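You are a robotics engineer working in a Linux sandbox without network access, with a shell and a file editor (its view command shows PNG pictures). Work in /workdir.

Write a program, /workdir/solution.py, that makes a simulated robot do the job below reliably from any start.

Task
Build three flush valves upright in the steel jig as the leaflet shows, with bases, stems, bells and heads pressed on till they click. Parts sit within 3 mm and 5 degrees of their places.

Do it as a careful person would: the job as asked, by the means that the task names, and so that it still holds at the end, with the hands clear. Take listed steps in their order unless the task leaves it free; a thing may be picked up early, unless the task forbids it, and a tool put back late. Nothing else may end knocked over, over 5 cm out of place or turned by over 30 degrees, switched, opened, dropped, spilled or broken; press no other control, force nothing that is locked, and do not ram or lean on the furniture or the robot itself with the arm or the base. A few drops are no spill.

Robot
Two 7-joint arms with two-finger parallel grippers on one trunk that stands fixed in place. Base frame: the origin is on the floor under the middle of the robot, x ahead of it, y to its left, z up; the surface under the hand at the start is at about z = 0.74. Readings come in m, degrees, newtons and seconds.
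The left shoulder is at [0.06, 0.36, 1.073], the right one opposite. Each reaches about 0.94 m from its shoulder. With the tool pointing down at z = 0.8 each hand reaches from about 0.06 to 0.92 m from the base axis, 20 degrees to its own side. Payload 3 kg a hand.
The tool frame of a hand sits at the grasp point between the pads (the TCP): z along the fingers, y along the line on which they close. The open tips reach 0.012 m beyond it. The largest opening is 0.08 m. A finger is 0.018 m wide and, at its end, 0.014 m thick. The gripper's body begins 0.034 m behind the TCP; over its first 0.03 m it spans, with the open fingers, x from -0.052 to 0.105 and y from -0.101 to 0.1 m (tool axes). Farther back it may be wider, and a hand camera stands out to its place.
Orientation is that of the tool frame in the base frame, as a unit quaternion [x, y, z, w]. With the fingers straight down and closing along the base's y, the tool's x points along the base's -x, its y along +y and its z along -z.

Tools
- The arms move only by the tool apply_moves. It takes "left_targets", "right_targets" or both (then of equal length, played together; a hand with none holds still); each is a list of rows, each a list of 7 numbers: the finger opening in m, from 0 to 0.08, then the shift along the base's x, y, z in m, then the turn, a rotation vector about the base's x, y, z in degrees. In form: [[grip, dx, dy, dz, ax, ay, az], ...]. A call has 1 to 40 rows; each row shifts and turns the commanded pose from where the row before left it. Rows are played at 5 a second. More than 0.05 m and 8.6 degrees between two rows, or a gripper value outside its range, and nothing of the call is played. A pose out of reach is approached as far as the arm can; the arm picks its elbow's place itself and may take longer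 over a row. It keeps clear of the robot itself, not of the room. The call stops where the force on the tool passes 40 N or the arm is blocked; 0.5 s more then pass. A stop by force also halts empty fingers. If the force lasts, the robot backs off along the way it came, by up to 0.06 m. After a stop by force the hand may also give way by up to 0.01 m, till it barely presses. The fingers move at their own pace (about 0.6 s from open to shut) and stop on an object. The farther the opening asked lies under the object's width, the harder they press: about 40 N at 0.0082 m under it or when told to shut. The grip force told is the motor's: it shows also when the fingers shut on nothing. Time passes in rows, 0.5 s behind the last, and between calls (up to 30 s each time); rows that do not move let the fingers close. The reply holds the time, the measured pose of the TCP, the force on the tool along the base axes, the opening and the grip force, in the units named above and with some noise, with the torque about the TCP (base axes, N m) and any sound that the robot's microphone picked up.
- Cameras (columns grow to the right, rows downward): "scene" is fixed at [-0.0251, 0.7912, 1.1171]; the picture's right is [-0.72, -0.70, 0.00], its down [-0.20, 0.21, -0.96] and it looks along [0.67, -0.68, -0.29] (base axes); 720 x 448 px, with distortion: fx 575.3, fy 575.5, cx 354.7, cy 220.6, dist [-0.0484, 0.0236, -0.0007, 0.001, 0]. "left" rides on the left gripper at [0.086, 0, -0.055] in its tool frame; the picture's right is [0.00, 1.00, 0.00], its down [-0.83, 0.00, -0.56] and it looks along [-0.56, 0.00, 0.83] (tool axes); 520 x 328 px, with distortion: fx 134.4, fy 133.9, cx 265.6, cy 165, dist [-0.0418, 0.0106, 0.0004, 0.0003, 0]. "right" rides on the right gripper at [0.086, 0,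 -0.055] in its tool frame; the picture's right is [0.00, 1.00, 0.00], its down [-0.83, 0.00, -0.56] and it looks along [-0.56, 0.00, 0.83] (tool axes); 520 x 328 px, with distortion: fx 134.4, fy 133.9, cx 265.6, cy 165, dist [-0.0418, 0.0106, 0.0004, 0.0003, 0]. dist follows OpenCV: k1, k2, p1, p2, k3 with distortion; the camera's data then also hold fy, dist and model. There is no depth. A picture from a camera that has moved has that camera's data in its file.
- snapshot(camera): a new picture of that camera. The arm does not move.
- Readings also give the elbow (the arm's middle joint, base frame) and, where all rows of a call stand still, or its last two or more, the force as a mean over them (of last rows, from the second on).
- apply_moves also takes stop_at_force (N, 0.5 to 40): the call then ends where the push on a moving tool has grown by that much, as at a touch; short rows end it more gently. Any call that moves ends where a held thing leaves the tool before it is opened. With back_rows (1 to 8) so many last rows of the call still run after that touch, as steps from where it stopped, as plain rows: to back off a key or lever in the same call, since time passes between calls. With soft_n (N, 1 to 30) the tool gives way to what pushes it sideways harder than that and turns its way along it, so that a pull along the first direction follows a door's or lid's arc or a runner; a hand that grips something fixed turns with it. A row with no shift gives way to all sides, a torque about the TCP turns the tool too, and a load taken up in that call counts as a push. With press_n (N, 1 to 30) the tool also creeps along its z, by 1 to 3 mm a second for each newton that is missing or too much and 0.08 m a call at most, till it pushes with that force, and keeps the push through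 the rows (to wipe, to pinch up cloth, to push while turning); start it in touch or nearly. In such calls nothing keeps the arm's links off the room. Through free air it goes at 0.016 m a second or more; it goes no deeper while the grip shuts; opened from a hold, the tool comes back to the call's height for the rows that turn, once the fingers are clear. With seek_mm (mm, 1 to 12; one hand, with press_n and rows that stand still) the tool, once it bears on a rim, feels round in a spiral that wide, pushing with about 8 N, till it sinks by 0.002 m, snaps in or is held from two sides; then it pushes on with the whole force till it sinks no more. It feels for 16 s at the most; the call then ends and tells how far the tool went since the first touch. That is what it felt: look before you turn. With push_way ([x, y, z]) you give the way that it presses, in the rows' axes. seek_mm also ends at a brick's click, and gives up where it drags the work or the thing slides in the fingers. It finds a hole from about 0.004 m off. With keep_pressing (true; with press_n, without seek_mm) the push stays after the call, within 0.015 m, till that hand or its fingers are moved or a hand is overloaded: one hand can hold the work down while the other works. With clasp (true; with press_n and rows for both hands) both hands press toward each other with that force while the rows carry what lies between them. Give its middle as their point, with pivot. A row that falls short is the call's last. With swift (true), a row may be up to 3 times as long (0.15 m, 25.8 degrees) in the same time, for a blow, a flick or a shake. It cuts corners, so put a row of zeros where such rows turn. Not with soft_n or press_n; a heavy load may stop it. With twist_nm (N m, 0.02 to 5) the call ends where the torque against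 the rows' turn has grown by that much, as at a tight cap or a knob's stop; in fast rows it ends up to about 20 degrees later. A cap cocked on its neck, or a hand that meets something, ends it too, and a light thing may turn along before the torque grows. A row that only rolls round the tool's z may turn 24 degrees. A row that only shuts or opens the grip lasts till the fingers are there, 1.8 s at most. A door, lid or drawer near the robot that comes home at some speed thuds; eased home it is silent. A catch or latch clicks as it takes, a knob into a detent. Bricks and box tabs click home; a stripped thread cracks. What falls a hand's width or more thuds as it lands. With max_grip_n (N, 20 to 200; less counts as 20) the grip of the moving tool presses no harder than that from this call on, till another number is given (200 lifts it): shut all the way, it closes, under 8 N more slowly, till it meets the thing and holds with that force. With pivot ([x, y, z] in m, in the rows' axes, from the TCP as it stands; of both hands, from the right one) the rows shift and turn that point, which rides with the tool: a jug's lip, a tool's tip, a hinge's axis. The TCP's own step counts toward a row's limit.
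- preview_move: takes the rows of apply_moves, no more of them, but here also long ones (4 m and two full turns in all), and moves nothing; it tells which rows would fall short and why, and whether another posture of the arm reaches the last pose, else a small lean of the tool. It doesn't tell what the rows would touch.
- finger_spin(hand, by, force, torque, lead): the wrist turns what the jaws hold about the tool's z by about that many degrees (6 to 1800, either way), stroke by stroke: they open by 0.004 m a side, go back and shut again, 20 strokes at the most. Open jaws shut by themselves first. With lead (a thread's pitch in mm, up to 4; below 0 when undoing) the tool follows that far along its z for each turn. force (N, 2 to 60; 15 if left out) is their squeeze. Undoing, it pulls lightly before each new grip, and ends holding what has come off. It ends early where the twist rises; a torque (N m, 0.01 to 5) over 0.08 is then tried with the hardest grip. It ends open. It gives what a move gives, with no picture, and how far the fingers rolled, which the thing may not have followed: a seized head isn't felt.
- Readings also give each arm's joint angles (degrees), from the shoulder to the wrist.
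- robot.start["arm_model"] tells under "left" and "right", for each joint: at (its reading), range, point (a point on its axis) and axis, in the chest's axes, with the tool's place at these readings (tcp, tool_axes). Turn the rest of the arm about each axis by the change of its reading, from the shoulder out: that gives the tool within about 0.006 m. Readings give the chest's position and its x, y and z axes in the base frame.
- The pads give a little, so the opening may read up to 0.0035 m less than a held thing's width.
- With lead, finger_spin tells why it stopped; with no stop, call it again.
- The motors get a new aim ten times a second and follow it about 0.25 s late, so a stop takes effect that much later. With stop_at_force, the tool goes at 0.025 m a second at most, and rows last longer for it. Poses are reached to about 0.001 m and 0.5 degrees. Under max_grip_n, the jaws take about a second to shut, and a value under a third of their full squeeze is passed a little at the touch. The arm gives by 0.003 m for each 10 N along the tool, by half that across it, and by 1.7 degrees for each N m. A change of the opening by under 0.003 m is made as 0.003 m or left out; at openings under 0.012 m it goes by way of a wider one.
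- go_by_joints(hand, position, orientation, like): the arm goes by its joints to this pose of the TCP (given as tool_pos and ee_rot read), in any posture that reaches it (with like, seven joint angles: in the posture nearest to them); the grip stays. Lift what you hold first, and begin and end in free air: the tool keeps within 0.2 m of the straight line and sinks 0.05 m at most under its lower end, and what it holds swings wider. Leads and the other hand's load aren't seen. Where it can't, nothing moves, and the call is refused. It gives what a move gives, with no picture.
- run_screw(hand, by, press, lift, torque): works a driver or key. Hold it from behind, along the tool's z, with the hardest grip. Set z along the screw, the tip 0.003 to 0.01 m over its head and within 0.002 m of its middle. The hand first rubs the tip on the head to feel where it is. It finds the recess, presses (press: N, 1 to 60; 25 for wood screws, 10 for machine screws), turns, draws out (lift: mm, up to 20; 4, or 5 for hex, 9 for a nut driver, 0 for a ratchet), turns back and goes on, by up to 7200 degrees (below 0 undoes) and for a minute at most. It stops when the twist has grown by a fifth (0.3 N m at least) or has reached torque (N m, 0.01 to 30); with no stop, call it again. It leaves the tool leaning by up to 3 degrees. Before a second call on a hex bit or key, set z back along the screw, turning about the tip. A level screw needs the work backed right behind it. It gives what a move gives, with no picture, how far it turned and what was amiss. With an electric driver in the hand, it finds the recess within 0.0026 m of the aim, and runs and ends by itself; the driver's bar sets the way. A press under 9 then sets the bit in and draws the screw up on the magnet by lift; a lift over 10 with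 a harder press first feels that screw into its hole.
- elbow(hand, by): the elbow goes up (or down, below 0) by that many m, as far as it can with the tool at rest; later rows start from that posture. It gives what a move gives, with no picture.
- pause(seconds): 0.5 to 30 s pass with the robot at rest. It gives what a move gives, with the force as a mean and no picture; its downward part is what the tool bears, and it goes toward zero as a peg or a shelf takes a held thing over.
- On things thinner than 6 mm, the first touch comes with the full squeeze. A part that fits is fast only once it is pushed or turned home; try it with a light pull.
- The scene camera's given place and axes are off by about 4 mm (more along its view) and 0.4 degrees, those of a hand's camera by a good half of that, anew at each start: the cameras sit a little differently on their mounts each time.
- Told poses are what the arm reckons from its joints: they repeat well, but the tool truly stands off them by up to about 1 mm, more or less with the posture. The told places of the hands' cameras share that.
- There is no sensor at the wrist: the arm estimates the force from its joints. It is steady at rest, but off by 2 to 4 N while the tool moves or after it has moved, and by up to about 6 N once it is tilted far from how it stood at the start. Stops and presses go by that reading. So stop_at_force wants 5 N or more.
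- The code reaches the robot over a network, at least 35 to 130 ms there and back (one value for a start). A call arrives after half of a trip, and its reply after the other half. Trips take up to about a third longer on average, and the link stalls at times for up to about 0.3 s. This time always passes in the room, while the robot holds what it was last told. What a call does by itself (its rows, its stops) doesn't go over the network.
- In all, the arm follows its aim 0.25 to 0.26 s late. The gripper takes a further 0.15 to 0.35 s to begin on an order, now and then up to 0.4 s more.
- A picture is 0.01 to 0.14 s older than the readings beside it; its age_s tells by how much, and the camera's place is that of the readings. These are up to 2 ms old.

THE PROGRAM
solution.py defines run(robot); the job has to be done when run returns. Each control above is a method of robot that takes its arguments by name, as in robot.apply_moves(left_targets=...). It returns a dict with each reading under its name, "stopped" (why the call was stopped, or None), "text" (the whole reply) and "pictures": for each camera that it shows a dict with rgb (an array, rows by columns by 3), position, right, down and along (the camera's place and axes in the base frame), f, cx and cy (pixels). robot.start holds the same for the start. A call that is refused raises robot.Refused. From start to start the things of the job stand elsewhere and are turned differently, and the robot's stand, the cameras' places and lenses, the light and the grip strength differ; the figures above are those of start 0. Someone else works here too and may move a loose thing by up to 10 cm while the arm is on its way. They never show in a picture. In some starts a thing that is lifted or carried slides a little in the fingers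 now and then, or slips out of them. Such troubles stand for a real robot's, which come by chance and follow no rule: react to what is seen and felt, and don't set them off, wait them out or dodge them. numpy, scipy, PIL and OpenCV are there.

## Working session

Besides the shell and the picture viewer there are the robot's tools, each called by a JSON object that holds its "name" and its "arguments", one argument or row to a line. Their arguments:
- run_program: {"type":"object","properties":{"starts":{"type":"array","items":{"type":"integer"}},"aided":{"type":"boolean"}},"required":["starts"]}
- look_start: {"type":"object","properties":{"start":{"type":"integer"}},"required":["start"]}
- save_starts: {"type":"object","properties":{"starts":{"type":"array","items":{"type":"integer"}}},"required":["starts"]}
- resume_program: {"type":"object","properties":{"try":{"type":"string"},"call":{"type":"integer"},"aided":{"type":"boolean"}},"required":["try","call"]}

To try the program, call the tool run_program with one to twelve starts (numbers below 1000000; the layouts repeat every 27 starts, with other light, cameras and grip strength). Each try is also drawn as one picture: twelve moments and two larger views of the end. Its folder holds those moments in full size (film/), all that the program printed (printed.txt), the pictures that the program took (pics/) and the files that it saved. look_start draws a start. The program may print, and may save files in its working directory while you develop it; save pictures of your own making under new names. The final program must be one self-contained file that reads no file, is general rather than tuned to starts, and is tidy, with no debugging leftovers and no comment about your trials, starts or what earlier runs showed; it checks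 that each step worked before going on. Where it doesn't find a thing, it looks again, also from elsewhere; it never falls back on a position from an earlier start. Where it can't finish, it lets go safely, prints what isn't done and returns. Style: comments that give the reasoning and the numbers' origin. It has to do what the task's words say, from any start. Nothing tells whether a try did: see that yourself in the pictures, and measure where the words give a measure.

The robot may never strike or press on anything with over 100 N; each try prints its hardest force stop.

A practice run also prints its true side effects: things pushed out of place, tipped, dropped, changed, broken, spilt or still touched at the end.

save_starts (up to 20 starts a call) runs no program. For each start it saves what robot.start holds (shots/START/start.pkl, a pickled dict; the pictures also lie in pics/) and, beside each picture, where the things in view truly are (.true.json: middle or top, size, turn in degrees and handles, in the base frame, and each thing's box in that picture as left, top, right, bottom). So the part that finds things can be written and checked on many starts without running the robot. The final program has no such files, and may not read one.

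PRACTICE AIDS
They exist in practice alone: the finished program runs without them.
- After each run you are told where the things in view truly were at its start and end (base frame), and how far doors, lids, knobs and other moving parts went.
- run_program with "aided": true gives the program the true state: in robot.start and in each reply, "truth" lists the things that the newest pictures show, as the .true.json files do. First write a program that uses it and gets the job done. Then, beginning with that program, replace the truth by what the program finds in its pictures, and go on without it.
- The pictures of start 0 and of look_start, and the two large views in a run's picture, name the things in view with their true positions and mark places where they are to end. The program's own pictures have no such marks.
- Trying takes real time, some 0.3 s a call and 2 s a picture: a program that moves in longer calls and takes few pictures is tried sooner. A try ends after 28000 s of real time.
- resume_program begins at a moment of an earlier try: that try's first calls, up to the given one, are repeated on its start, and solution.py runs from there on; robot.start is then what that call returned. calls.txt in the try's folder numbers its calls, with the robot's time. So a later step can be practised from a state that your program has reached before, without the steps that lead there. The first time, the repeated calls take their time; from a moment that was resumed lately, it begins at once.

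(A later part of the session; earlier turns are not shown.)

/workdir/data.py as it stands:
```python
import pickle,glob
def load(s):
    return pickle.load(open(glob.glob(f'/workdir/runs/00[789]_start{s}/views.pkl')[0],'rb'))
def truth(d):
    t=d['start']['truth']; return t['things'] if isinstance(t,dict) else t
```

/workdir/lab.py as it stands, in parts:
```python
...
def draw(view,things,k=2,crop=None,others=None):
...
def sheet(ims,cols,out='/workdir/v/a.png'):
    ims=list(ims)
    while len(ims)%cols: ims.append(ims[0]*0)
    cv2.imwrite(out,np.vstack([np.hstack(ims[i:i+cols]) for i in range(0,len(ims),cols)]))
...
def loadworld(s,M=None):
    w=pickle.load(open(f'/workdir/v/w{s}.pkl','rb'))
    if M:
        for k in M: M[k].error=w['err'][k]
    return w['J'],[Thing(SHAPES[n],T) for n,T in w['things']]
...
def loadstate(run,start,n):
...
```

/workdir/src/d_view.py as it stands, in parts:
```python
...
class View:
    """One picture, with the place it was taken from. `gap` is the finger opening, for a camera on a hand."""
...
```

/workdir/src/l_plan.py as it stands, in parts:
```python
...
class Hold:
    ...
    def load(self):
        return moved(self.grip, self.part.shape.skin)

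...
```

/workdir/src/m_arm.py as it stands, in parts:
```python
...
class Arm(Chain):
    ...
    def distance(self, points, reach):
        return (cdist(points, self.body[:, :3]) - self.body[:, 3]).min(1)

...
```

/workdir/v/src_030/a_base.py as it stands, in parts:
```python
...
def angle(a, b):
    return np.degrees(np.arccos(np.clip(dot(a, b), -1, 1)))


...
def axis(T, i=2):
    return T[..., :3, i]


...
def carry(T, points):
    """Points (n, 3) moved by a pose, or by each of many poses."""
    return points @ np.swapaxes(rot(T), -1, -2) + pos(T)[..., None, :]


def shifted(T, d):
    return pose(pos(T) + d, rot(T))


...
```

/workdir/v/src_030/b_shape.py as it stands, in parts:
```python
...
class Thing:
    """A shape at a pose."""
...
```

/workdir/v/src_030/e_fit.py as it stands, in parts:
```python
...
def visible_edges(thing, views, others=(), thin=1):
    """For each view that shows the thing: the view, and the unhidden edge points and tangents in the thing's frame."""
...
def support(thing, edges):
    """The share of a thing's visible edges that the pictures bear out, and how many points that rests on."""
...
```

View /workdir/runs/040_start118/m.png

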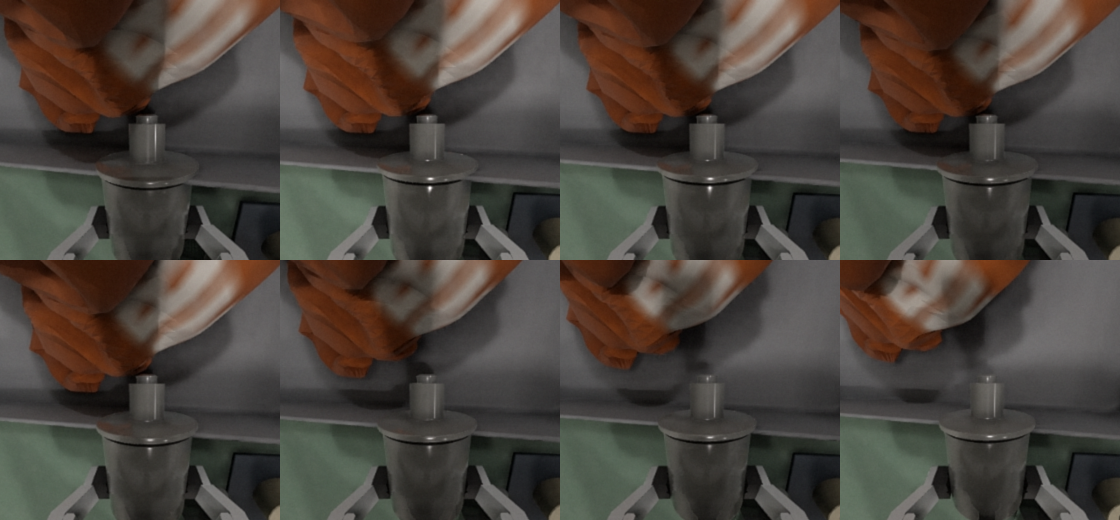

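```bash
cd /workdir
cat lab.py | head -70; cat src/e_fit.py; cat src/f_find.py
```

```text
import glob,time,pickle,sys
for f in sorted(glob.glob('/workdir/src/*.py')): exec(compile(open(f).read(),f,'exec'))
import data
np.set_printoptions(precision=4,suppress=True,linewidth=200)
def loadviews(s):
    d=data.load(s); M={'left':Mount(2.5,.3),'right':Mount(2.5,.3),'scene':Mount(5,.45)}
    V=[View(c,M[c['hand']],.08) for c in d['views']]
    for v,c in zip(V,d['views']): v.hand=c['hand']
    sc=View(d['start']['pictures']['scene'],M['scene']); sc.hand='scene'
    return d,M,V,sc
def draw(view,things,k=2,crop=None,others=None):
    im=cv2.resize(view.rgb[:,:,::-1],None,fx=k,fy=k,interpolation=cv2.INTER_CUBIC)
    for t in things:
        for v,p,tg in visible_edges(t,[view],things if others is None else others):
            P=carry(t.pose,p);o,s,*_=view.measure(P,tg@rot(t.pose).T,2*MM)
            for u,oo,ss in zip(view.project(P)[1],o,s):
                c=(0,255,0) if abs(oo)<.7 and ss>1.2 else (0,0,255)
                cv2.circle(im,tuple(np.round(((u+.5)*k-.5)*16).astype(int)),int(8*k/2),c,-1,cv2.LINE_AA,4)
    if crop is not None:
        u=(view.project(crop[0][None])[1][0]*k).astype(int);w=crop[1]
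        im=cv2.copyMakeBorder(im,w,w,w,w,cv2.BORDER_CONSTANT);u=np.clip(u,0,[im.shape[1]-2*w,im.shape[0]-2*w]);im=im[u[1]:u[1]+2*w,u[0]:u[0]+2*w]
    return im
def sheet(ims,cols,out='/workdir/v/a.png'):
    ims=list(ims)
    while len(ims)%cols: ims.append(ims[0]*0)
    cv2.imwrite(out,np.vstack([np.hstack(ims[i:i+cols]) for i in range(0,len(ims),cols)]))
def alltruth(d):
    out=[]
    for t in [d['start']['truth']]+[c['truth'] for c in d['views']]:
        t=t['things'] if isinstance(t,dict) else t
        for x in t:
            if not any(x['name']==y['name'] and norm(np.subtract(x['centre'],y['centre']))<.008 for y in out): out.append(x)
    return out
def furnish(d,M,V):
    for h in('left','right'):
        st=d['start']; v0=View(st['pictures'][h],M[h],.08); T=pose(st[h+'_tool_pos'],Rotation.from_quat(st[h+'_ee_rot']).as_matrix())
        M[h].doubt=Mount(1.5,.2).doubt; M[h].align([v for v in V if v.hand==h],carry(inv(v0.told)@T,PADS))
    jig=find_furniture(JIG,d['J'],.02,[0],[V[3],V[14],V[25],V[26]])
    fit([jig],V[14:21]+V[25:],doubt=STANDING,mounts=[M['left'],M['right']],reaches=(6,4,3,2,2));J=pos(jig.pose)
    R,L=V[:16],V[21:27];K=[jig]
    for sh,at,vs in((LEFT_MAT,(-.016,.32,0),L[:4]),(RIGHT_MAT,(-.018,-.32,0),[V[i] for i in(1,4,11,12)]),(LEAFLET,(.165,0,0),[V[i] for i in(3,7,10,13,23,25)]),(TRAY,(.222,-.66,0),[V[i] for i in(5,6,8,9,10,11)])):
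        K.append(find_furniture(sh,J+at,.04,[-4,0,4],vs,K))
    return J,K,R,L
SHAPES={k.name:k for k in (*KINDS,JIG,LEFT_MAT,RIGHT_MAT,LEAFLET,TRAY)}
def loadworld(s,M=None):
    w=pickle.load(open(f'/workdir/v/w{s}.pkl','rb'))
    if M:
        for k in M: M[k].error=w['err'][k]
    return w['J'],[Thing(SHAPES[n],T) for n,T in w['things']]
def topmap(K,extra=(),k=330,label=''):
    im=np.full((int(.86*k),int(.92*k),3),40,np.uint8); J=pos(K[0].pose)
    px=lambda p:np.c_[(J[1]+.2-p[:,1])*k,(J[0]+.52-p[:,0])*k].astype(np.int32)
    for t in sorted(K,key=lambda t:(isinstance(t.shape,Kind),t.middle[2])):
        col={'stem':(0,200,255),'bell':(255,255,255),'head':(255,100,255)}.get(t.shape.name,(110,110,110))
        if t.shape is STEM and t.pose[2,2]>.3: col=(0,0,255)
        if t.shape is BELL and t.pose[2,2]>.8: col=(255,200,100)
        pts=np.concatenate([e[0][None] for p in t.shape.pieces for e in p.edges(.003)]+[np.linspace([0,0,0],[0,0,t.shape.high[2]],60)])
        for u in px(carry(t.pose,pts)): cv2.circle(im,tuple(u),0,col)
    a=np.radians(np.arange(-90,90)); 
    for r in (.8,.89): cv2.polylines(im,[px(np.c_[.06+r*np.cos(a),-.36+r*np.sin(a)])],False,(0,120,0))
    for p,c in extra:
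        for u in px(p): cv2.circle(im,tuple(u),0,c)
    cv2.putText(im,label,(2,14),0,.5,(0,255,0)); return im
# ---- loader for the run pickles
SHAPES.update(robot=BODY,cloth=CLOTH)
def _view(v,mounts):
    key=v['error'].tobytes()
    if key not in mounts:
        m=Mount(1.5,.2); m.error=m.expected=v['error']; m.bench=[v['bench']]; mounts[key]=m
    w=View.__new__(View); w.mount=mounts[key]; w.told,w.focal,w.centre,w.dist=v['told'],v['focal'],v['centre'],v['dist']
# ---------------------------------------------------------------- fitting shapes to pictures

def doubt_of(shifts, turns, axes=np.eye(3), lever=np.zeros(3)):
    """How far a fit may stray, in mm and degrees along these axes, as the stiffness of a spring that holds it.

    The spring acts `lever` away from the thing's middle."""
    frames = block_diag(axes, axes)
    frames[3:, :3] = np.cross(lever, axes.T).T
    return frames @ np.diag(np.r_[np.multiply(shifts, MM), np.radians(turns)] ** -2.0) @ frames.T


FREE = doubt_of((20, 20, 20), (17, 17, 17))
STANDING = doubt_of((50, 50, 0.01), (0.001, 0.001, 12))


def visible_edges(thing, views, others=(), thin=1):
    """For each view that shows the thing: the view, and the unhidden edge points and tangents in the thing's frame."""
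    eyes = np.array([view.eye for view in views])
    points, tangents, normals, faces = thing.shape.outline(thing.local(eyes), [view.focal[0] for view in views], thin)
    for view, p, face in zip(views, points, faces):
        face &= view.project(carry(thing.pose, p))[3]
    which = np.nonzero(faces)
    starts, seen = carry(thing.pose, points[which] + 1.2 * MM * normals[which]), np.ones(len(which[0]), bool)
    for other in [thing] + [o for o in others if o is not thing]:
        seen[seen] = ~other.hides(starts[seen], eyes[which[0][seen]])
    faces[which] = seen
    return [(view, p[f], t[f]) for view, p, t, f in zip(views, points, tangents, faces) if f.sum() > 5]


def fit(things, views, others=(), reaches=(8, 4, 2), doubt=FREE, mounts=(), thin=1, strayed=np.zeros(6)):
    """Move the things (and the cameras on these mounts) till their edges lie on those in the pictures.

    Each stage looks for edges within its reach in mm and takes a few robust Gauss-Newton steps.
    `strayed` is how far the things begin from where they are expected."""
    count = 6 * (len(things) + len(mounts))
    slot = {id(x): slice(6 * i, 6 * i + 6) for i, x in enumerate([*things, *mounts])}
    stiffness = block_diag(*np.broadcast_to(doubt, (len(things), 6, 6)), *[m.doubt for m in mounts])
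    state = np.concatenate([strayed] * len(things) + [m.error - m.expected for m in mounts])
    for reach in reaches:
        edges = [visible_edges(thing, views, others, thin) for thing in things]
        for _ in range(3):
            H, b = stiffness.copy(), -stiffness @ state
            for thing, seen in zip(things, edges):
                for view, points, tangents in seen:
                    points = carry(thing.pose, points)
                    offset, strength, slope, q, width = view.measure(points, tangents @ rot(thing.pose).T, reach * MM)
                    J = np.zeros((len(q), count))
                    g = slope @ rot(view.pose).T
                    J[:, slot[id(thing)]] = np.hstack([g, np.cross(points - thing.middle, g)])
                    if id(view.mount) in slot:
                        J[:, slot[id(view.mount)]] = -np.hstack([slope, np.cross(q, slope)])
                    # An edge is good to half a pixel and the model to 0.7 mm; neighbouring points err alike.
                    variance = 4 * (0.25 + (0.7 * MM * norm(slope)) ** 2)
                    weight = strength ** 2 / (strength ** 2 + 4) / (1 + (offset / (0.35 * width)) ** 2) ** 2 / variance
                    H += J.T @ (J * weight[:, None])
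                    b += J.T @ (weight * offset)
            for thing in things:
                if thing.shape.round:           # the pictures say nothing about a spin about its own axis
                    spin = np.r_[0, 0, 0, axis(thing.pose)]
                    H[slot[id(thing)], slot[id(thing)]] += 1e8 * np.outer(spin, spin)
            step = np.linalg.solve(H, b)
            state += step
            for thing in things:
                thing.pose = about(thing.middle, twist(step[slot[id(thing)]])) @ thing.pose
            for mount in mounts:
                mount.error = mount.expected + state[slot[id(mount)]]
    for thing, seen in zip(things, edges):
        thing.support, thing.seen = support(thing, seen)


def support(thing, edges):
    """The share of a thing's visible edges that the pictures bear out, and how many points that rests on."""
    hits = [np.zeros(0)]
    for view, points, tangents in edges:
        offset, strength, slope, _, _ = view.measure(carry(thing.pose, points), tangents @ rot(thing.pose).T, 2 * MM)
        hits.append(strength ** 2 / (strength ** 2 + 1.5) * np.exp(-0.5 * offset ** 2 / (0.4 + (0.6 * MM * norm(slope)) ** 2)))
    hits = np.concatenate(hits)
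    return hits.sum() / (len(hits) + 10), len(hits)


def scan(shape, poses, views, thin=3):
    """A rough score for each of many poses: how well the shape's outline agrees with the pictures' edges."""
    total, count = np.zeros(len(poses)), np.full(len(poses), 30.0)
    for view, i in itertools.product(views, range(0, len(poses), 500)):
        T = poses[i:i + 500]
        points, tangents, _, faces = shape.outline(carry(inv(T), view.eye[None])[:, 0], view.focal[0], thin)
        which = np.nonzero(faces)
        q, pixels, index, shown = view.project(carry(T, points)[which])
        n = view.across(q, pixels, (tangents @ np.swapaxes(rot(T), 1, 2))[which])
        total[i:i + 500] += np.bincount(which[0], dot(view.rough_edges[index], doubled(n)) * shown, len(T))
        count[i:i + 500] += np.bincount(which[0], shown, len(T))
    return total / count
# ---------------------------------------------------------------- finding things

def grid(centre, half, step):
    """Points of a level grid about a centre."""
    x, y = np.meshgrid(*[np.arange(-h, h + step / 2, step) for h in np.broadcast_to(half, 2)])
    return np.column_stack([x.ravel(), y.ravel(), 0 * x.ravel()]) + [centre[0], centre[1], 0]


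def nearest(views, point, count):
    """The views that show a point in the most detail."""
    shown = [view for view in views if view.project(point[None])[3][0]]
    return sorted(shown, key=lambda view: norm(view.eye - point) / view.focal[0])[:count]


def find_furniture(shape, centre, half, yaws, views, known=()):
    """The best place for something that stands flat on the bench, within `half` of the centre."""
    poses = pose(grid(centre, half, 0.008)[:, None] + TABLE * Z, turn(Z, yaws)).reshape(-1, 4, 4)
    best = poses[np.argsort(-scan(shape, poses, views))[:40]]
    tries = []
    while len(best) and len(tries) < 6:
        tries.append(Thing(shape, best[0]))
        fit(tries[-1:], views, known, (8, 6, 4, 2), STANDING)
        best = best[norm(pos(best) - pos(best[0])) > 0.009]
    return max(tries, key=lambda thing: thing.support)


def room(points, views):
    """Radius of the largest ball at each point that covers no bare bench; one picture may err."""
    return np.sort([view.room(points) for view in views], 0)[1]


def misfit(points, radius, views, known):
    """How badly a ball at each point suits the outlines in the pictures; infinite where it can't be at all."""
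    free = room(points, views)
    bad = np.where((free >= radius - 9 * MM) & (free < np.inf), np.minimum(np.abs(free - radius), 0.008), np.inf)
    for thing in known:
        alive = np.flatnonzero(bad < np.inf)
        bad[alive[thing.distance(points[alive], 0.035, False) < radius - 11 * MM]] = np.inf
    return bad


def possible_poses(kind, spots, views, known):
    """Resting poses at these spots whose core lies inside the outlines in the pictures, the snuggest first."""
    found, costs = [], []
    for rest in kind.rests:
        core = carry(rest, kind.core[:, :3])
        at = spots[misfit(spots + core[0], kind.core[0, 3], views, known) < np.inf]
        reach = 0 if kind.round and abs(rest[2, 2]) > 0.999 else norm(core[:, :2]).max()
        if reach:
            # A part's thickest place has the most room around; the rim of some large blind area has not.
            around = np.max([room(at + core[0] + 0.012 * way, views) for way in (X, -X, Y, -Y)], 0)
            at = at[np.argsort(around - room(at + core[0], views))[:200]]
        turns = turn(Z, np.linspace(0, 360, int(2 * np.pi * reach / 0.009) + 1, endpoint=False))
        i, k = np.divmod(np.arange(len(at) * len(turns)), len(turns))
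        cost = misfit(at + core[0], kind.core[0, 3], views, ())[i]
        for ball, radius in zip(core[1:], kind.core[1:, 3]):
            cost += misfit(at[i] + (turns @ ball)[k], radius, views, known)
            i, k, cost = (a[cost < np.inf] for a in (i, k, cost))
        found.append(pose(at[i], turns[k]) @ rest)
        costs.append(cost)
    return np.concatenate(found)[np.argsort(np.concatenate(costs))]


def overlap(a, b):
    """Whether two things claim the same place."""
    inside = b.distance(carry(a.pose, a.shape.dots[::3]), solid=True) < -4 * MM
    return isinstance(b.shape, Kind) and (inside.mean() > 0.15 or norm(a.middle - b.middle) < 0.7 * min(a.shape.high[1], b.shape.high[1]))


def colour_suits(thing, views):
    """Seals are orange and washers dark; their round outlines alone are too much like other rings."""
    points = carry(thing.pose, thing.shape.core[:, :3])
    sights = [(view, view.project(points)) for view in views]
    hue = np.concatenate([view.hue.ravel()[index[shown]] - np.median(view.mount.bench) for view, (_, _, index, shown) in sights])
    light = np.concatenate([view.rgb.reshape(-1, 3)[index[shown], 1] / np.percentile(view.rgb[::8, ::8, 1], 70) for view, (_, _, index, shown) in sights])
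    if thing.shape is SEAL:
        return np.mean(hue > 0.5) > 0.4
    return thing.shape is not WASHER or np.mean((light < 0.6) & (hue < 0.5)) > 0.4


def apart(kind, poses, T):
    """How far each pose is from T, measured at the part's ends."""
    half = max(kind.high[1], kind.high[2] / 2)
    marks = np.array([[0, 0, -half], [0, 0, half], [0 if kind.round else kind.high[0], 0, 0]]) + kind.middle[2] * Z
    return norm(carry(poses, marks) - carry(T, marks)).max(-1)


def distinct(kind, poses, count, gap):
    """The first poses of a list that are not near an earlier one."""
    kept = []
    while len(poses) and len(kept) < count:
        kept.append(poses[0])
        poses = poses[apart(kind, poses, poses[0]) > gap]
    return np.array(kept)


def polish(kind, poses, views, spreads=(4, 3, 2, 1.5)):
    """Jolt each pose about and keep what scores best. The poses come back best first."""
    rng, scale = np.random.default_rng(0), np.array([1, 1, 0.5, *np.array([0.5, 0.5, 1]) / kind.radius]) * MM
    for spread in spreads:
        jolts = rng.normal(size=(20, 6)) * scale * spread
        jolts[0] = 0
        middles = carry(poses, kind.middle[None])
        turns = Rotation.from_rotvec(jolts[:, 3:]).as_matrix() @ rot(poses)[:, None]
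        tries = pose(middles + jolts[:, :3] - turns @ kind.middle, turns)
        scores = scan(kind, tries.reshape(-1, 4, 4), views).reshape(len(poses), -1)
        poses = tries[np.arange(len(poses)), scores.argmax(1)]
    return poses[np.argsort(-scores.max(1))]


def unclaimed(kind, poses, things):
    """Those of the poses that don't put a part where one of these things is."""
    for thing in things:
        poses = poses[np.mean(thing.distance(carry(poses, kind.core[:, :3])) < 6 * MM, 1) < 0.3]
    return poses


def best_fits(kind, poses, count, views, known):
    """Up to `count` well-supported parts, found one after the other from rough poses."""
    poses, found = poses[np.argsort(-scan(kind, poses, views, 5))], []
    for _ in range(count + 3):
        if not len(poses) or sum(thing.support > 0.6 for thing in found) >= count:
            break
        rough = distinct(kind, poses, 30, 0.006 + 0.06 * kind.radius)
        tries = [Thing(kind, T) for T in distinct(kind, unclaimed(kind, polish(kind, rough, views), found), 7, 0.003 + 0.1 * kind.radius)]
        for thing in tries:
            fit([thing], nearest(views, thing.middle, 8), known + found, (5, 4, 3, 2))
        sound = [t for t in tries if t.support > 0.3 and colour_suits(t, views) and not any(overlap(t, other) for other in known + found)]
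        if sound:
            found.append(level(max(sound, key=lambda thing: thing.support)))
        poses = unclaimed(kind, poses, found[-1:] if sound else tries + [Thing(kind, T) for T in rough[:5]])
    found.sort(key=lambda thing: -thing.support)
    return found[:count]


def find_parts(kind, count, spots, views, known):
    return best_fits(kind, possible_poses(kind, spots, views, known)[:15000], count, views, known)


def find_perched(kind, poses, views, known):
    """The part, if it is near one of these poses in a seat."""
    tries = [Thing(kind, T) for T in distinct(kind, poses[np.argsort(-scan(kind, poses, views))], 4, 0.005)]
    for thing in tries:
        fit([thing], views, known, (5, 4, 3, 2))
    return sorted((thing for thing in tries if colour_suits(thing, views)), key=lambda thing: -thing.support)[:1]


def refind(part, views, known, doubt):
    """The best fit near where a part is thought to be.

    Mostly it has not moved, so the first try is held close. But one bar of a loop or one rim is easily taken for the
    next, so more tries start from the best of many poses that the doubt allows; they must be clearly better to win."""
    kind = part.shape
    jolts = np.random.default_rng(0).multivariate_normal(np.zeros(6), 2 * np.linalg.inv(doubt), 3000)
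    jolts[:, 3:] -= kind.round * np.outer(jolts[:, 3:] @ axis(part.pose), axis(part.pose))
    poses = about(part.middle, twist(jolts)) @ part.pose
    tries = [Thing(kind, T) for T in [part.pose, part.pose, *distinct(kind, poses[np.argsort(-scan(kind, poses, views))], 4, 0.003)]]
    for thing in tries:
        strayed = np.r_[thing.middle - part.middle, rotvec(rot(thing.pose) @ rot(part.pose).T)]
        fit([thing], views, known, (5, 4, 3, 2, 2), doubt * (16 if thing is tries[0] else 1), strayed=strayed)
    best = max(tries, key=lambda thing: thing.support - 0.05 * (thing is not tries[0]) - min(0.04, 4 * apart(kind, thing.pose, part.pose)))
    note("tries", best, tries)
    return best


def level(part):
    """A round part that rests nearly upright stands on its flat foot, which is surer than any fit of its tilt."""
    if part.shape.round and angle(axis(part.pose), Z) < (5 if part.shape in (WASHER, SEAL) else 3):
        part.pose = pose(part.middle - part.shape.middle)
    return part


def at_rest(part):
    """The doubt about a part on the bench: it may have shifted and turned, but hardly risen or tipped."""
    tip = 0.2 if angle(axis(part.pose), Z) < 0.5 and part.shape.round else 2
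    return doubt_of((5, 5, 1.5), np.degrees(np.array([tip, tip, 7]) * MM / part.shape.radius))


def in_hand(part, tool):
    """The doubt about a held part: it may slide and turn in the plane of the pads, and a head about its sleeve too."""
    spin = 1 if part.shape.round else 5
    return doubt_of((4, 1, 4), (1.5, 5, spin), rot(tool), pos(tool) - part.middle)
```

```bash
cd /workdir && export OMP_NUM_THREADS=1 OPENBLAS_NUM_THREADS=1; sed -n 70,110p lab.py; cat > t39.py <<'E'
from lab import *
for s in range(27):
    J,K=loadworld(s)
    for p in K:
        if isinstance(p.shape,Kind):
            for f in K:
                if f.shape in (TRAY,LEAFLET):
                    d=f.distance(carry(p.pose,p.shape.dots))
                    if d.min()<.004: print(s,p.shape.name,f.shape.name,'%.1f'%(d.min()*1e3),(d<0).sum(),'tilt %d'%angle(axis(p.pose),Z))
E
python t39.py
```

```text
    w=View.__new__(View); w.mount=mounts[key]; w.told,w.focal,w.centre,w.dist=v['told'],v['focal'],v['centre'],v['dist']
    w.rgb=cv2.imdecode(v['png'],1); w.open=np.unpackbits(v['open'])[:w.rgb.shape[0]*w.rgb.shape[1]].reshape(w.rgb.shape[:2])
    w.hue=np.log(cv2.GaussianBlur(w.rgb.astype(np.float32),(0,0),.8)+4)@np.float32([.95,-.63,-.32]); return w
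def loadstate(run,start,n):
    f='/workdir/runs/%03d_start%d/'%(run,start)+(n if isinstance(n,str) else 's%03d.pkl'%n)
    d=pickle.load(open(f,'rb')); mounts={}
    s=SimpleNamespace(**d); TH=lambda l:[Thing(SHAPES[n],T) for n,T in l]
    s.world,s.things=TH(d['world']),TH(d['things']); s.views=[_view(v,mounts) for v in d['views']]
    s.loose=[t for t in s.world if any(n==t.shape.name and np.allclose(T,t.pose) for n,T in d['loose'])]
    if s.things:
        p=s.things[0]; s.known=[t for t in s.world if not(t.shape is p.shape and norm(t.middle-p.middle)<.02)]
        s.holder=next((a for a in s.arms.values() if a['held']),None)
        if s.holder: s.known.append(Thing(hand_shape(s.holder['gap']),s.holder['pose']))
    return s
def terr(s,t):
    c=[x for x in s.truth if t.shape.name in x['name']]
    if not c: return np.full(3,np.nan)
    x=min(c,key=lambda x:norm(t.middle-x['centre'])); return (t.middle-x['centre'])*1e3 if norm(t.middle-x['centre'])<.1 else np.full(3,np.nan)
class FakeRobot:
    class Refused(Exception): pass
    def __init__(s,start): s.start=pickle.load(open('/workdir/shots/%d/start.pkl'%start,'rb'))
def loadbench(s,start):
    b=Bench(FakeRobot(start)); b.world.things=s.world; b.loose=s.loose; b.jig=next(t for t in s.world if t.shape is JIG); b.world.wall=b.jig.pose[0,3]+.46
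    for a in b.arms:
        d=s.arms[a.side]; a.q,a.pose,a.gap=d['q'],d['pose'],d['gap']
        if d['held']: a.held=SimpleNamespace(shape=SHAPES[d['held'][0]],pose=d['held'][1],width=a.gap,opening=.08)
        a.body=np.vstack([a.links(a.q[None])[0],moved(a.pose,a.load())])
    return b
def note(*a): pass
1 stem leaflet 1.2 0 tilt 95
3 stem leaflet 1.6 0 tilt 93
5 stem tray 0.3 0 tilt 95
10 stem leaflet 1.3 0 tilt 94
10 stem tray -1.9 61 tilt 89
11 stem tray 1.0 0 tilt 91
11 stem leaflet 1.9 0 tilt 94
17 stem tray 2.8 0 tilt 97
20 stem leaflet 2.4 0 tilt 93
22 stem tray 1.5 0 tilt 55
23 stem leaflet 0.2 0 tilt 27
24 stem tray 1.3 0 tilt 93
25 stem tray 1.4 0 tilt 27
```

```bash
cd /workdir && export OMP_NUM_THREADS=1 OPENBLAS_NUM_THREADS=1; cat src/d_view.py | head -90; ls runs/040_start118/pics; cat > t40.py <<'E'
from lab import *
import json
s=loadstate(36,118,59); tray=next(t for t in s.world if t.shape is TRAY); mount=s.views[-1].mount
st=s.things[0]
print(tray.distance(carry(st.pose,np.linspace(0*Z,.238*Z,100))).min())
ims=[]
for f in sorted(glob.glob('runs/040_start118/pics/*right.json'))[-8:-6]+sorted(glob.glob('runs/038_start118/pics/*right.json'))[-8:-6]:
    c=json.load(open(f)); print(f,list(c)[:20]); c['rgb']=cv2.imread(f[:-4]+'png')[:,:,::-1].copy()
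    v=View(c,mount,.052)
    print([ '%d: %.2f/%d'%(dz*1e3,*support(t:=Thing(TRAY,shifted(tray.pose,dz*Z)),visible_edges(t,[v],[st]))) for dz in (0,.005,.01,.015,.02,.025)])
    ims.append(draw(v,[tray],1.2))
sheet(ims,2)
E
python t40.py
```

```text
# ---------------------------------------------------------------- pictures

class Mount:
    """What is learnt about one camera: how it really sits, which hue the bench has in its pictures, and how much
    support a true part gets in them."""

    def __init__(self, mm, degrees):
        self.doubt = doubt_of((mm, mm, 2 * mm), [degrees] * 3)
        self.expected = self.error = np.zeros(6)
        self.bench, self.clarity = [], 0.6

    def loosened(self):
        """A copy that may shift by what one arm's reckoning differs from the other's."""
        other = copy.copy(self)
        other.expected, other.doubt = self.error, doubt_of([1.5] * 3, [0.1] * 3)
        return other

    def align(self, views, pads):
        """The dark pads stand still in all pictures of an open hand. How far they show from where they should,
        at `pads` in the camera's frame, tells how the camera sits to the fingers."""
        grey, pixels = np.median([view.rgb.mean(2) for view in views], 0), views[0].lens(pads)
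        found = pixels.copy()
        for u, _ in itertools.product(found, range(3)):
            column, row = np.round(u).astype(int) - [19, 22]
            window = grey[row:row + 45, column:column + 39]
            dark, light = np.percentile(window, [10, 60])
            weight = np.clip((light - window) / (light - dark) * 2.5 - 0.75, 0, 1)
            blobs = ndimage.label(weight > 0)[0]
            weight *= blobs == np.argmax(np.bincount(blobs.ravel(), weight.ravel()))
            u[:] = np.add(ndimage.center_of_mass(weight)[::-1], [column, row])
        J = np.column_stack([(views[0].lens(carry(inv(twist(d)), pads)) - pixels).ravel() for d in np.eye(6) * 1e-4]) / 1e-4
        self.doubt = self.doubt + J.T @ J / 0.25 ** 2           # a blob's middle is good to a quarter of a pixel
        self.expected = self.error = np.linalg.solve(self.doubt, J.T @ (found - pixels).ravel() / 0.25 ** 2)


class View:
    """One picture, with the place it was taken from. `gap` is the finger opening, for a camera on a hand."""

    def __init__(self, picture, mount, gap=None):
        self.mount = mount
        axes = np.array([picture[k] for k in ("right", "down", "along")]).T
        self.told = pose(picture["position"], Rotation.from_matrix(axes).as_matrix())
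        self.focal = np.array([picture["f"], picture.get("fy", picture["f"])])
        self.centre = np.array([picture["cx"], picture["cy"]])
        self.dist = picture.get("dist", np.zeros(5))
        self.rgb = np.asarray(picture["rgb"])
        self.open = np.zeros(self.rgb.shape[:2], np.uint8)
        self.open[3:-3, 3:-3] = 1
        if gap is not None:
            self.blank_hand(gap)
        # This mix of the colours ignores shade, is the same for the green bench and the blue mats, and 0.12 higher for grey.
        self.hue = np.log(cv2.GaussianBlur(self.rgb.astype(np.float32), (0, 0), 0.8) + 4) @ np.float32([0.95, -0.63, -0.32])
        green = (self.rgb[::4, ::4] @ [-1.0, 2.0, -1.0])[self.open[::4, ::4] > 0]
        mount.bench.append(np.median(self.hue[::4, ::4][self.open[::4, ::4] > 0][green >= np.percentile(green, 92)]))

    def blank_hand(self, gap):
        """Leave out the palm, which fills the picture's lower edge, and the fingers."""
        self.open[int(self.centre[1] + 0.72 * self.focal[1]):] = 0
        for block in fingers(gap):
            hull = cv2.convexHull(self.lens(carry(inv(CAMERA), block.corners)).astype(np.int32))
            cv2.fillConvexPoly(self.open, hull, 0)
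            cv2.polylines(self.open, [hull], True, 0, 9)

    @property
    def pose(self):
        return self.told @ twist(self.mount.error)

    @property
    def eye(self):
        return pos(self.pose)

    def lens(self, q):
        """Pixels of points given in the camera's frame."""
        depth = np.maximum(q[..., 2], 1e-3)
        x, y = q[..., 0] / depth, q[..., 1] / depth
        k1, k2, p1, p2, k3 = self.dist
        r = np.minimum(x * x + y * y, 6)
        g = 1 + r * (k1 + r * (k2 + r * k3))
        return np.stack([x * g + 2 * p1 * x * y + p2 * (r + 2 * x * x), y * g + 2 * p2 * x * y + p1 * (r + 2 * y * y)], -1) * self.focal + self.centre

    def project(self, points):
        """Points in the camera's frame, their pixels, the flat index of these, and whether the picture shows them."""
        T = self.pose
        q = (points - pos(T)) @ rot(T)
        pixels = self.lens(q)
        rows, columns = self.open.shape
        index = (np.clip(pixels[..., 1], 0, rows - 1) + 0.5).astype(int) * columns + (np.clip(pixels[..., 0], 0, columns - 1) + 0.5).astype(int)
        return q, pixels, index, (q[..., 2] > 0.02) & (self.open.ravel()[index] > 0)

    def across(self, q, pixels, tangents):
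503_right.json
503_right.png
505_right.json
505_right.png
513_right.json
513_right.png
521_right.json
521_right.png
529_right.json
529_right.png
537_right.json
537_right.png
545_right.json
545_right.png
552_right.json
552_right.png
-0.0009956296342442921
runs/040_start118/pics/503_right.json ['position', 'right', 'down', 'along', 'f', 'cx', 'cy', 'fy', 'dist', 'model', 'age_s']
['0: 0.30/61', '5: 0.29/58', '10: 0.26/56', '15: 0.20/55', '20: 0.13/48', '25: 0.19/45']
runs/040_start118/pics/505_right.json ['position', 'right', 'down', 'along', 'f', 'cx', 'cy', 'fy', 'dist', 'model', 'age_s']
['0: 0.15/67', '5: 0.19/67', '10: 0.32/65', '15: 0.35/63', '20: 0.28/60', '25: 0.19/57']
runs/038_start118/pics/503_right.json ['position', 'right', 'down', 'along', 'f', 'cx', 'cy', 'fy', 'dist', 'model', 'age_s']
['0: 0.30/61', '5: 0.29/58', '10: 0.26/56', '15: 0.20/55', '20: 0.13/48', '25: 0.19/45']
runs/038_start118/pics/505_right.json ['position', 'right', 'down', 'along', 'f', 'cx', 'cy', 'fy', 'dist', 'model', 'age_s']
['0: 0.17/71', '5: 0.19/69', '10: 0.25/69', '15: 0.34/65', '20: 0.36/63', '25: 0.22/60']
```

```bash
cd /workdir && cat t37.py; grep -h " held " runs/03[046]_start*/log.txt | awk '{split($6,a,"/"); if (a[1]<0.35) print}' | cut -c1-150 | head -30; grep -c " held " runs/03[46]_start*/log.txt; grep -h -B3 "slipped" runs/0{27,28,29,30,34,36}_start*/log.txt | grep -E "slipped|grip" | cut -c1-120
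```

```text
from lab import *
import glob
from t12 import desc
f=sorted(glob.glob('runs/034_start111/plan0*.pkl'))[-1].split('/')[-1]
for name,mod in (('flipped',lambda T:T),('upright',lambda T:T@TURNED_OVER),('side',lambda T:pose([.45,-.62,0],turn(Z,40))@HEAD.lays[2]),('side2',lambda T:pose([.45,-.1,0],turn(Z,200))@HEAD.lays[3]),('flat flipped',lambda T:pose([.5,-.35,.006],turn(Z,200))@HEAD.lays[1])):
    s=loadstate(34,111,f); b=loadbench(s,111%27); part=b.loose[0]; part.pose=mod(part.pose); t0=time.time(); print(name,end=' ')
    for _ in range(4):
        m,arr=b.planner().towards([part],b.seat(HEAD,-110))
        if not m: print('NONE',end=' '); break
        print(desc(m),'' if arr else '->%s tilt %d'%(m.place.part.middle.round(2),angle(axis(m.place.part.pose),Z)),end=' ')
        if arr: break
        part.pose=m.place.part.pose
    print('%ds'%(time.time()-t0))
215 sight sup 0.56/158 [-1.9 -0.7]  | held [-0.4 -0.3  0.3  0.1 -0.3  0. ] err[-2.  -2.1 -0.7]/0
333 sight sup 0.50/128 [-0.3 -0.8]  | held [-0.3 -0.1  0.2  0.1 -0.1 -0. ] err[ 0.1 -2.1 -0.2]/0
454 sight sup 0.62/115 [-1.3 -0.1]  | held [-0.3 -0.2  0.3  0.1  0.1 -0. ] err[-0.7 -0.7  0.4]/0
493 sight sup 0.59/127 [-1.3 -0.3]  | held [-0.3 -0.3  0.3  0.1  0.2  0. ] err[-1.8 -0.8 -0. ]/0
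530 sight sup 0.41/77 [-0.7  0.2]  | held [-0.6 -0.5  0.7  0.1  0.1  0. ] err[-0.8 -1.3 -0.3]/0
571 sight sup 0.41/80 [0.2 0.1] err[ 0.4 -0.5  0.1]/0 | held [ 0.3 -0.1 -0.3 -0.   0.1 -0. ] err[ 0.1 -0.2  0.7]/0
614 sight sup 0.45/78 [-0.7 -0.3] err[-1.5 -0.9  0.1]/0 | held [ 0.   0.2 -0.1  0.  -0.  -0. ] err[-1.2 -0.7  0.6]/0
660 sight sup 0.46/78 [0.8 0.2] err[-0.2 -0.5  0.1]/0 | held [-0.2 -0.1  0.1  0.2  0.1 -0. ] err[-0.   0.3  1.1]/1
721 sight sup 0.64/132 [0.7 0.1] err[-0.3 -0.5  0. ]/0 | held [ 0.7 -0.1 -0.2 -0.1  0.  -0. ] err[ 0.4 -0.  -1. ]/0 [ 0.7 -0.5 -0.2]
786 sight sup 0.53/74 [-0.1 -0.2] err[-1.  -0.8  0.1]/0 | held [ 0.1  0.1  0.   0.  -0.1 -0.1] err[-0.1 -0.4  0.3]/0 [ 0.4 -0.3 -0.4]
848 sight sup 0.54/72 [0.1 0.1] err[ 0.3 -0.6  0.1]/0 | held [ 0.2  0.5 -1.2  0.   0.4  0.1] err[0.2 0.2 0.3]/1 [ 0.7 -0.3  0.1]
904 sight sup 0.00/0 [ 0. -0.] err[-1.   0.3  0. ]/0 | held [-0.   0.1 -0.  -0.  -0.  -0. ] 
1075 sight sup 0.54/32 [-0.4 -0.2] err[-0.2  0.2  0. ]/0 | held [ 0.7 -0.2 -0.6 -0.1 -0.3  0. ] err[0.1 0.3 2.3]/1
1122 sight sup 0.62/32 [-0.9 -0.1] err[0.6 0.3 0. ]/0 | held [ 0.1  0.1 -0.5 -0.2 -1.3 -0.1] 
1487 sight sup 0.48/34 [-0.2  0. ] err[0.1 0.3 0. ]/0 | held [ 0.2 -0.2  0.  -0.1  0.6  0.2] err[-0.7 -0.   1.7]/1
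197 sight sup 0.52/143 [-0.1 -0.5]  | held [-0.2 -0.   0.2  0.3 -0.2  0. ] err[ 1.4 -0.8 -1.7]/0
234 sight sup 0.44/117 [ 0.1 -0.9]  | held [-0.1  0.1  0.1  0.1 -0.1  0. ] err[ 0.9 -1.1 -1.7]/0
340 sight sup 0.59/113 [-0.3 -0.3]  | held [ 0.1  0.1 -0.   0.  -0.  -0. ] err[ 0.3 -0.2 -2.1]/0
378 sight sup 0.54/133 [-0.1 -0.6]  | held [-0.1  0.5  0.1  0.  -0.2  0. ] err[ 0.5 -0.4 -2.2]/0
466 sight sup 0.53/103 [ 0.3 -0.8]  | held [-0.1  0.4  0.  -0.1 -0.  -0. ] err[-0.  -0.  -1.2]/0
504 sight sup 0.46/80 [-0.3  0.1] err[-0.   0.6  0. ]/0 | held [ 0.3  0.2 -0.2 -0.1  0.  -0. ] err[ 0.5  0.7 -1.5]/0
544 sight sup 0.51/82 [ 0.1 -0.1] err[0.2 0.5 0. ]/0 | held [ 0.   0.1 -0.   0.1  0.1 -0. ] err[ 0.7  0.1 -1.3]/1
586 sight sup 0.52/80 [0.8 0.2] err[0.9 0.7 0. ]/0 | held [ 0.2  0.4  0.  -0.3 -0.4  0. ] err[-0.6  0.2 -1.1]/1
707 sight sup 0.56/70 [ 0.2 -0.5] err[0.3 0.  0. ]/0 | held [-1.   0.3  1.  -0.   0.1 -0.1] err[ 0.8  0.7 -0.9]/0 [-0.8 -0.  -0.4]
820 sight sup 0.57/70 [ 0.  -0.3] err[0.3 0.3 0. ]/0 | held [-0.3  0.9  0.8 -0.  -0.  -0.2] err[ 0.6  0.5 -0.8]/0 [-0.8  0.1 -0.5]
984 sight sup 0.35/13 [0.2 0. ] err[ 0.4  1.5 -0. ]/0 | held [-0.   0.1  0.1 -0.   0.1  0.2] 
1128 sight sup 0.66/33 [-0.3  0. ] err[ 0.2  2.5 -0. ]/0 | held [ 0.8 -0.2 -1.   0.  -0.9  0.3] 
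1143 sight sup 0.71/77 [-0.2 -1.4] err[ 0.2  1.6 -0. ]/0 | held [-1.  -0.  -0.   0.2 -0.2 -0. ]  [-1.3  0.  -0.1]
164 sight sup 0.67/150 [0.5 0.2]  | held [-0.2  0.2  0.2  0.  -0.4  0. ] err[-0.1  0.3 -0.2]/1
382 sight sup 0.66/71 [-0.3 -0.2]  | held [-0.2 -0.2  0.1 -0.1  0.   0. ] err[-1.1  0.6 -0.2]/0
runs/034_start109/log.txt:74
runs/034_start110/log.txt:72
runs/034_start111/log.txt:68
runs/034_start112/log.txt:78
runs/034_start113/log.txt:72
runs/034_start114/log.txt:82
runs/036_start115/log.txt:76
runs/036_start116/log.txt:72
runs/036_start117/log.txt:74
runs/036_start118/log.txt:70
runs/036_start119/log.txt:76
runs/036_start120/log.txt:72
243 grip gap 66.6 39.3 [ 0.4 -0.1  1.2 -0.1 -0.  -0.2] [ 0.1 -0.2 10.6]
246 trouble TROUBLE the base slipped out of the fingers call 181 [677.8 234.8 879.9]
467 grip gap 56.9 8.2 [-0.   0.  -0.3  0.5 -0.1 -0.4] [-0.4  0.2  0.7]
468 trouble TROUBLE the seal slipped out of the fingers call 367 [569.3 429.2 787.9]
368 grip gap 62.6 6.4 [ 1.2 -3.3  2.  -0.2 -0.3 -0.1] [ 3.5 -6.   0.4]
369 trouble TROUBLE the washer slipped out of the fingers call 270 [ 592.3 -100.2  831. ]
791 grip gap 66.8 41.2 [-0.3 -0.5  0.3  0.3 -0.1  0.1] [ 0.5  0.3 -0.9]
794 trouble TROUBLE the bell slipped out of the fingers call 593 [ 718.2 -360.3  872.6]
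517 grip gap 57.0 8.0 [ 0.2 -0.   0.3 -0.2 -0.3 -0.1] [-2.2 -1.2 -0.6]
519 trouble TROUBLE the seal slipped out of the fingers call 365 [666.6 183.1 787.3]
659 trouble TROUBLE the stem slipped out of the fingers call 482 [ 684.7 -221.6  960.2]grep: runs/028_start*/log.txt: No such file or directory
```

```bash
cd /workdir && for r in 029 030 034 036; do awk -v r=$r '$2=="held"{split($6,a,"/"); if (a[1]<0.4) print FILENAME, $0}' runs/${r}_start*/log.txt; done | cut -c6-150 | sed 's/log.txt//' | head -30; echo; awk '$2=="held"{ s=$0; sub(/^[^[]*\[/,"",s); sub(/\].*/,"",s); n=split(s,a," "); m=0; for(i=1;i<=n;i++){v=a[i]<0?-a[i]:a[i]; if(v>m)m=v}; if(m>4) print FILENAME,$0}' runs/03[046]_start*/log.txt | cut -c6-150 | sed 's/log.txt//' | head -30
```

```text
029_start15/ 1086 held #106 bell sup 0.36/46 [ 0.6 -0.2 -1.9  0.  -0.3  0. ] err[-2.2 -0.4  1.9]/0 0.38@44 0.35@44 0.38@42 
030_start108/ 527 held #42 base sup 0.37/122 [ 0.1 -0.1  0.1  0.1  0.   0. ] err[-0.  -1.6  0.9]/0  
030_start108/ 530 held #43 base sup 0.38/124 [-0.3 -0.1  0.3  0.1 -0.1 -0. ] err[-0.3 -0.7  0.4]/0  
030_start108/ 1075 held #102 head sup 0.37/56 [ 0.1 -0.  -0.1 -0.  -0.   0.4] err[ 0.4 -0.5  1.6]/1 0.37@2 0.37@2 0.37@2 
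034_start110/ 929 held #90 head sup 0.38/56 [-0.   0.  -0.   0.   0.   0.1] err[-0.2 -0.4  1.3]/1 0.38@3 0.37@3 
034_start110/ 932 held #91 head sup 0.39/56 [ 0.   0.   0.   0.   0.  -0.3] err[ 0.8 -0.   0.9]/1 0.37@2 0.38@2 
034_start113/ 648 held #67 stem sup 0.39/92 [ 0.   0.2 -0.9  0.   0.4  0.1] err[0.5 1.9 0.6]/95 0.43@2 0.43@5 0.43@7 
036_start118/ 639 held #61 stem sup 0.12/143 [-0.1 -0.  -0.   0.  -0.1 -0. ] err[ 25.6 -26.9  42.6]/70 0.15@3 0.16@17 0.15@13 W
036_start118/ 653 held #62 stem sup 0.18/64 [-0.  0. -0. -0.  0.  0.] err[ 25.7 -23.7  51. ]/71 0.19@5 0.16@6 0.21@2 
036_start118/ 656 held #63 stem sup 0.17/64 [-0.  -0.  -0.1  0.   0.1 -0. ] err[ 25.8 -22.7  51.1]/71 0.16@2 0.21@3 0.22@4 
036_start118/ 1022 held #81 stem sup 0.15/65 [-0.1 -0.   0.2  0.  -0.1 -0. ] err[ -9.1 -13.4  28.2]/48 0.20@6 0.17@11 0.18@18 
036_start118/ 1034 held #82 stem sup 0.25/163 [-11.3   1.1  39.   -0.4 -11.7   0.1] err[  6.8 -11.9  -8.4]/31 L *0.16@40 0.24@7 0.22@8 W
036_start119/ 715 held #68 stem sup 0.37/36 [ 0.   0.  -0.2  0.  -0.2 -0. ] err[0.2 0.1 0.5]/95  

030_start121/ 333 held #25 base sup 0.54/132 [ 0.   0.5  4.1 -0.1  0.2  0. ] err[ 1.  -0.1 -1.4]/0 L *0.31@4 
030_start121/ 815 held #81 stem sup 0.60/98 [-4.5 -0.2 -7.4  0.1 -4.4  0.2] err[-0.2 -1.1 -0.4]/3 L *0.34@9 W
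030_start131/ 340 held #28 base sup 0.60/129 [-0.3 -0.6  4.3  0.2 -0.3  0. ] err[-0.9  0.9  0.2]/1 L *0.38@4 
034_start113/ 538 held #56 stem sup 0.47/151 [-1.7 -1.8 -7.2  0.2  0.8 -0.4] err[ 0.8 -2.1  4.4]/0 L *0.39@7 W
036_start117/ 1094 held #97 head sup 0.72/76 [-0.   0.8 -1.   0.2  1.6  5.4] err[  5.5 -84.   35.8]/0 L *0.45@6 0.69@2 0.69@2 
036_start118/ 626 held #60 stem sup 0.49/64 [-4.9  0.2 12.1 -0.1 -8.6  0.1] err[ 3.1  4.2 -7.9]/73 L *0.22@22 0.45@5 
036_start118/ 1034 held #82 stem sup 0.25/163 [-11.3   1.1  39.   -0.4 -11.7   0.1] err[  6.8 -11.9  -8.4]/31 L *0.16@40 0.24@7 0.22@8 W
036_start118/ 1051 held #83 stem sup 0.48/186 [-33.7  -0.9  40.5  -0.4 -15.3  -0.6] err[-2.4  3.9  2.9]/19 L *0.21@52 0.45@3 0.46@3 W
036_start118/ 1067 held #84 stem sup 0.57/186 [-4.6  0.6 -0.1 -0.2 -4.1  0.1] err[ 0.5 -0.6  4.9]/4 L *0.45@14 W
036_start119/ 849 held #80 bell sup 0.41/53 [-2.   0.9  4.2 -0.   0.9 -0.2] err[-0.9 -0.9 -2.3]/93 L *0.28@4 
```

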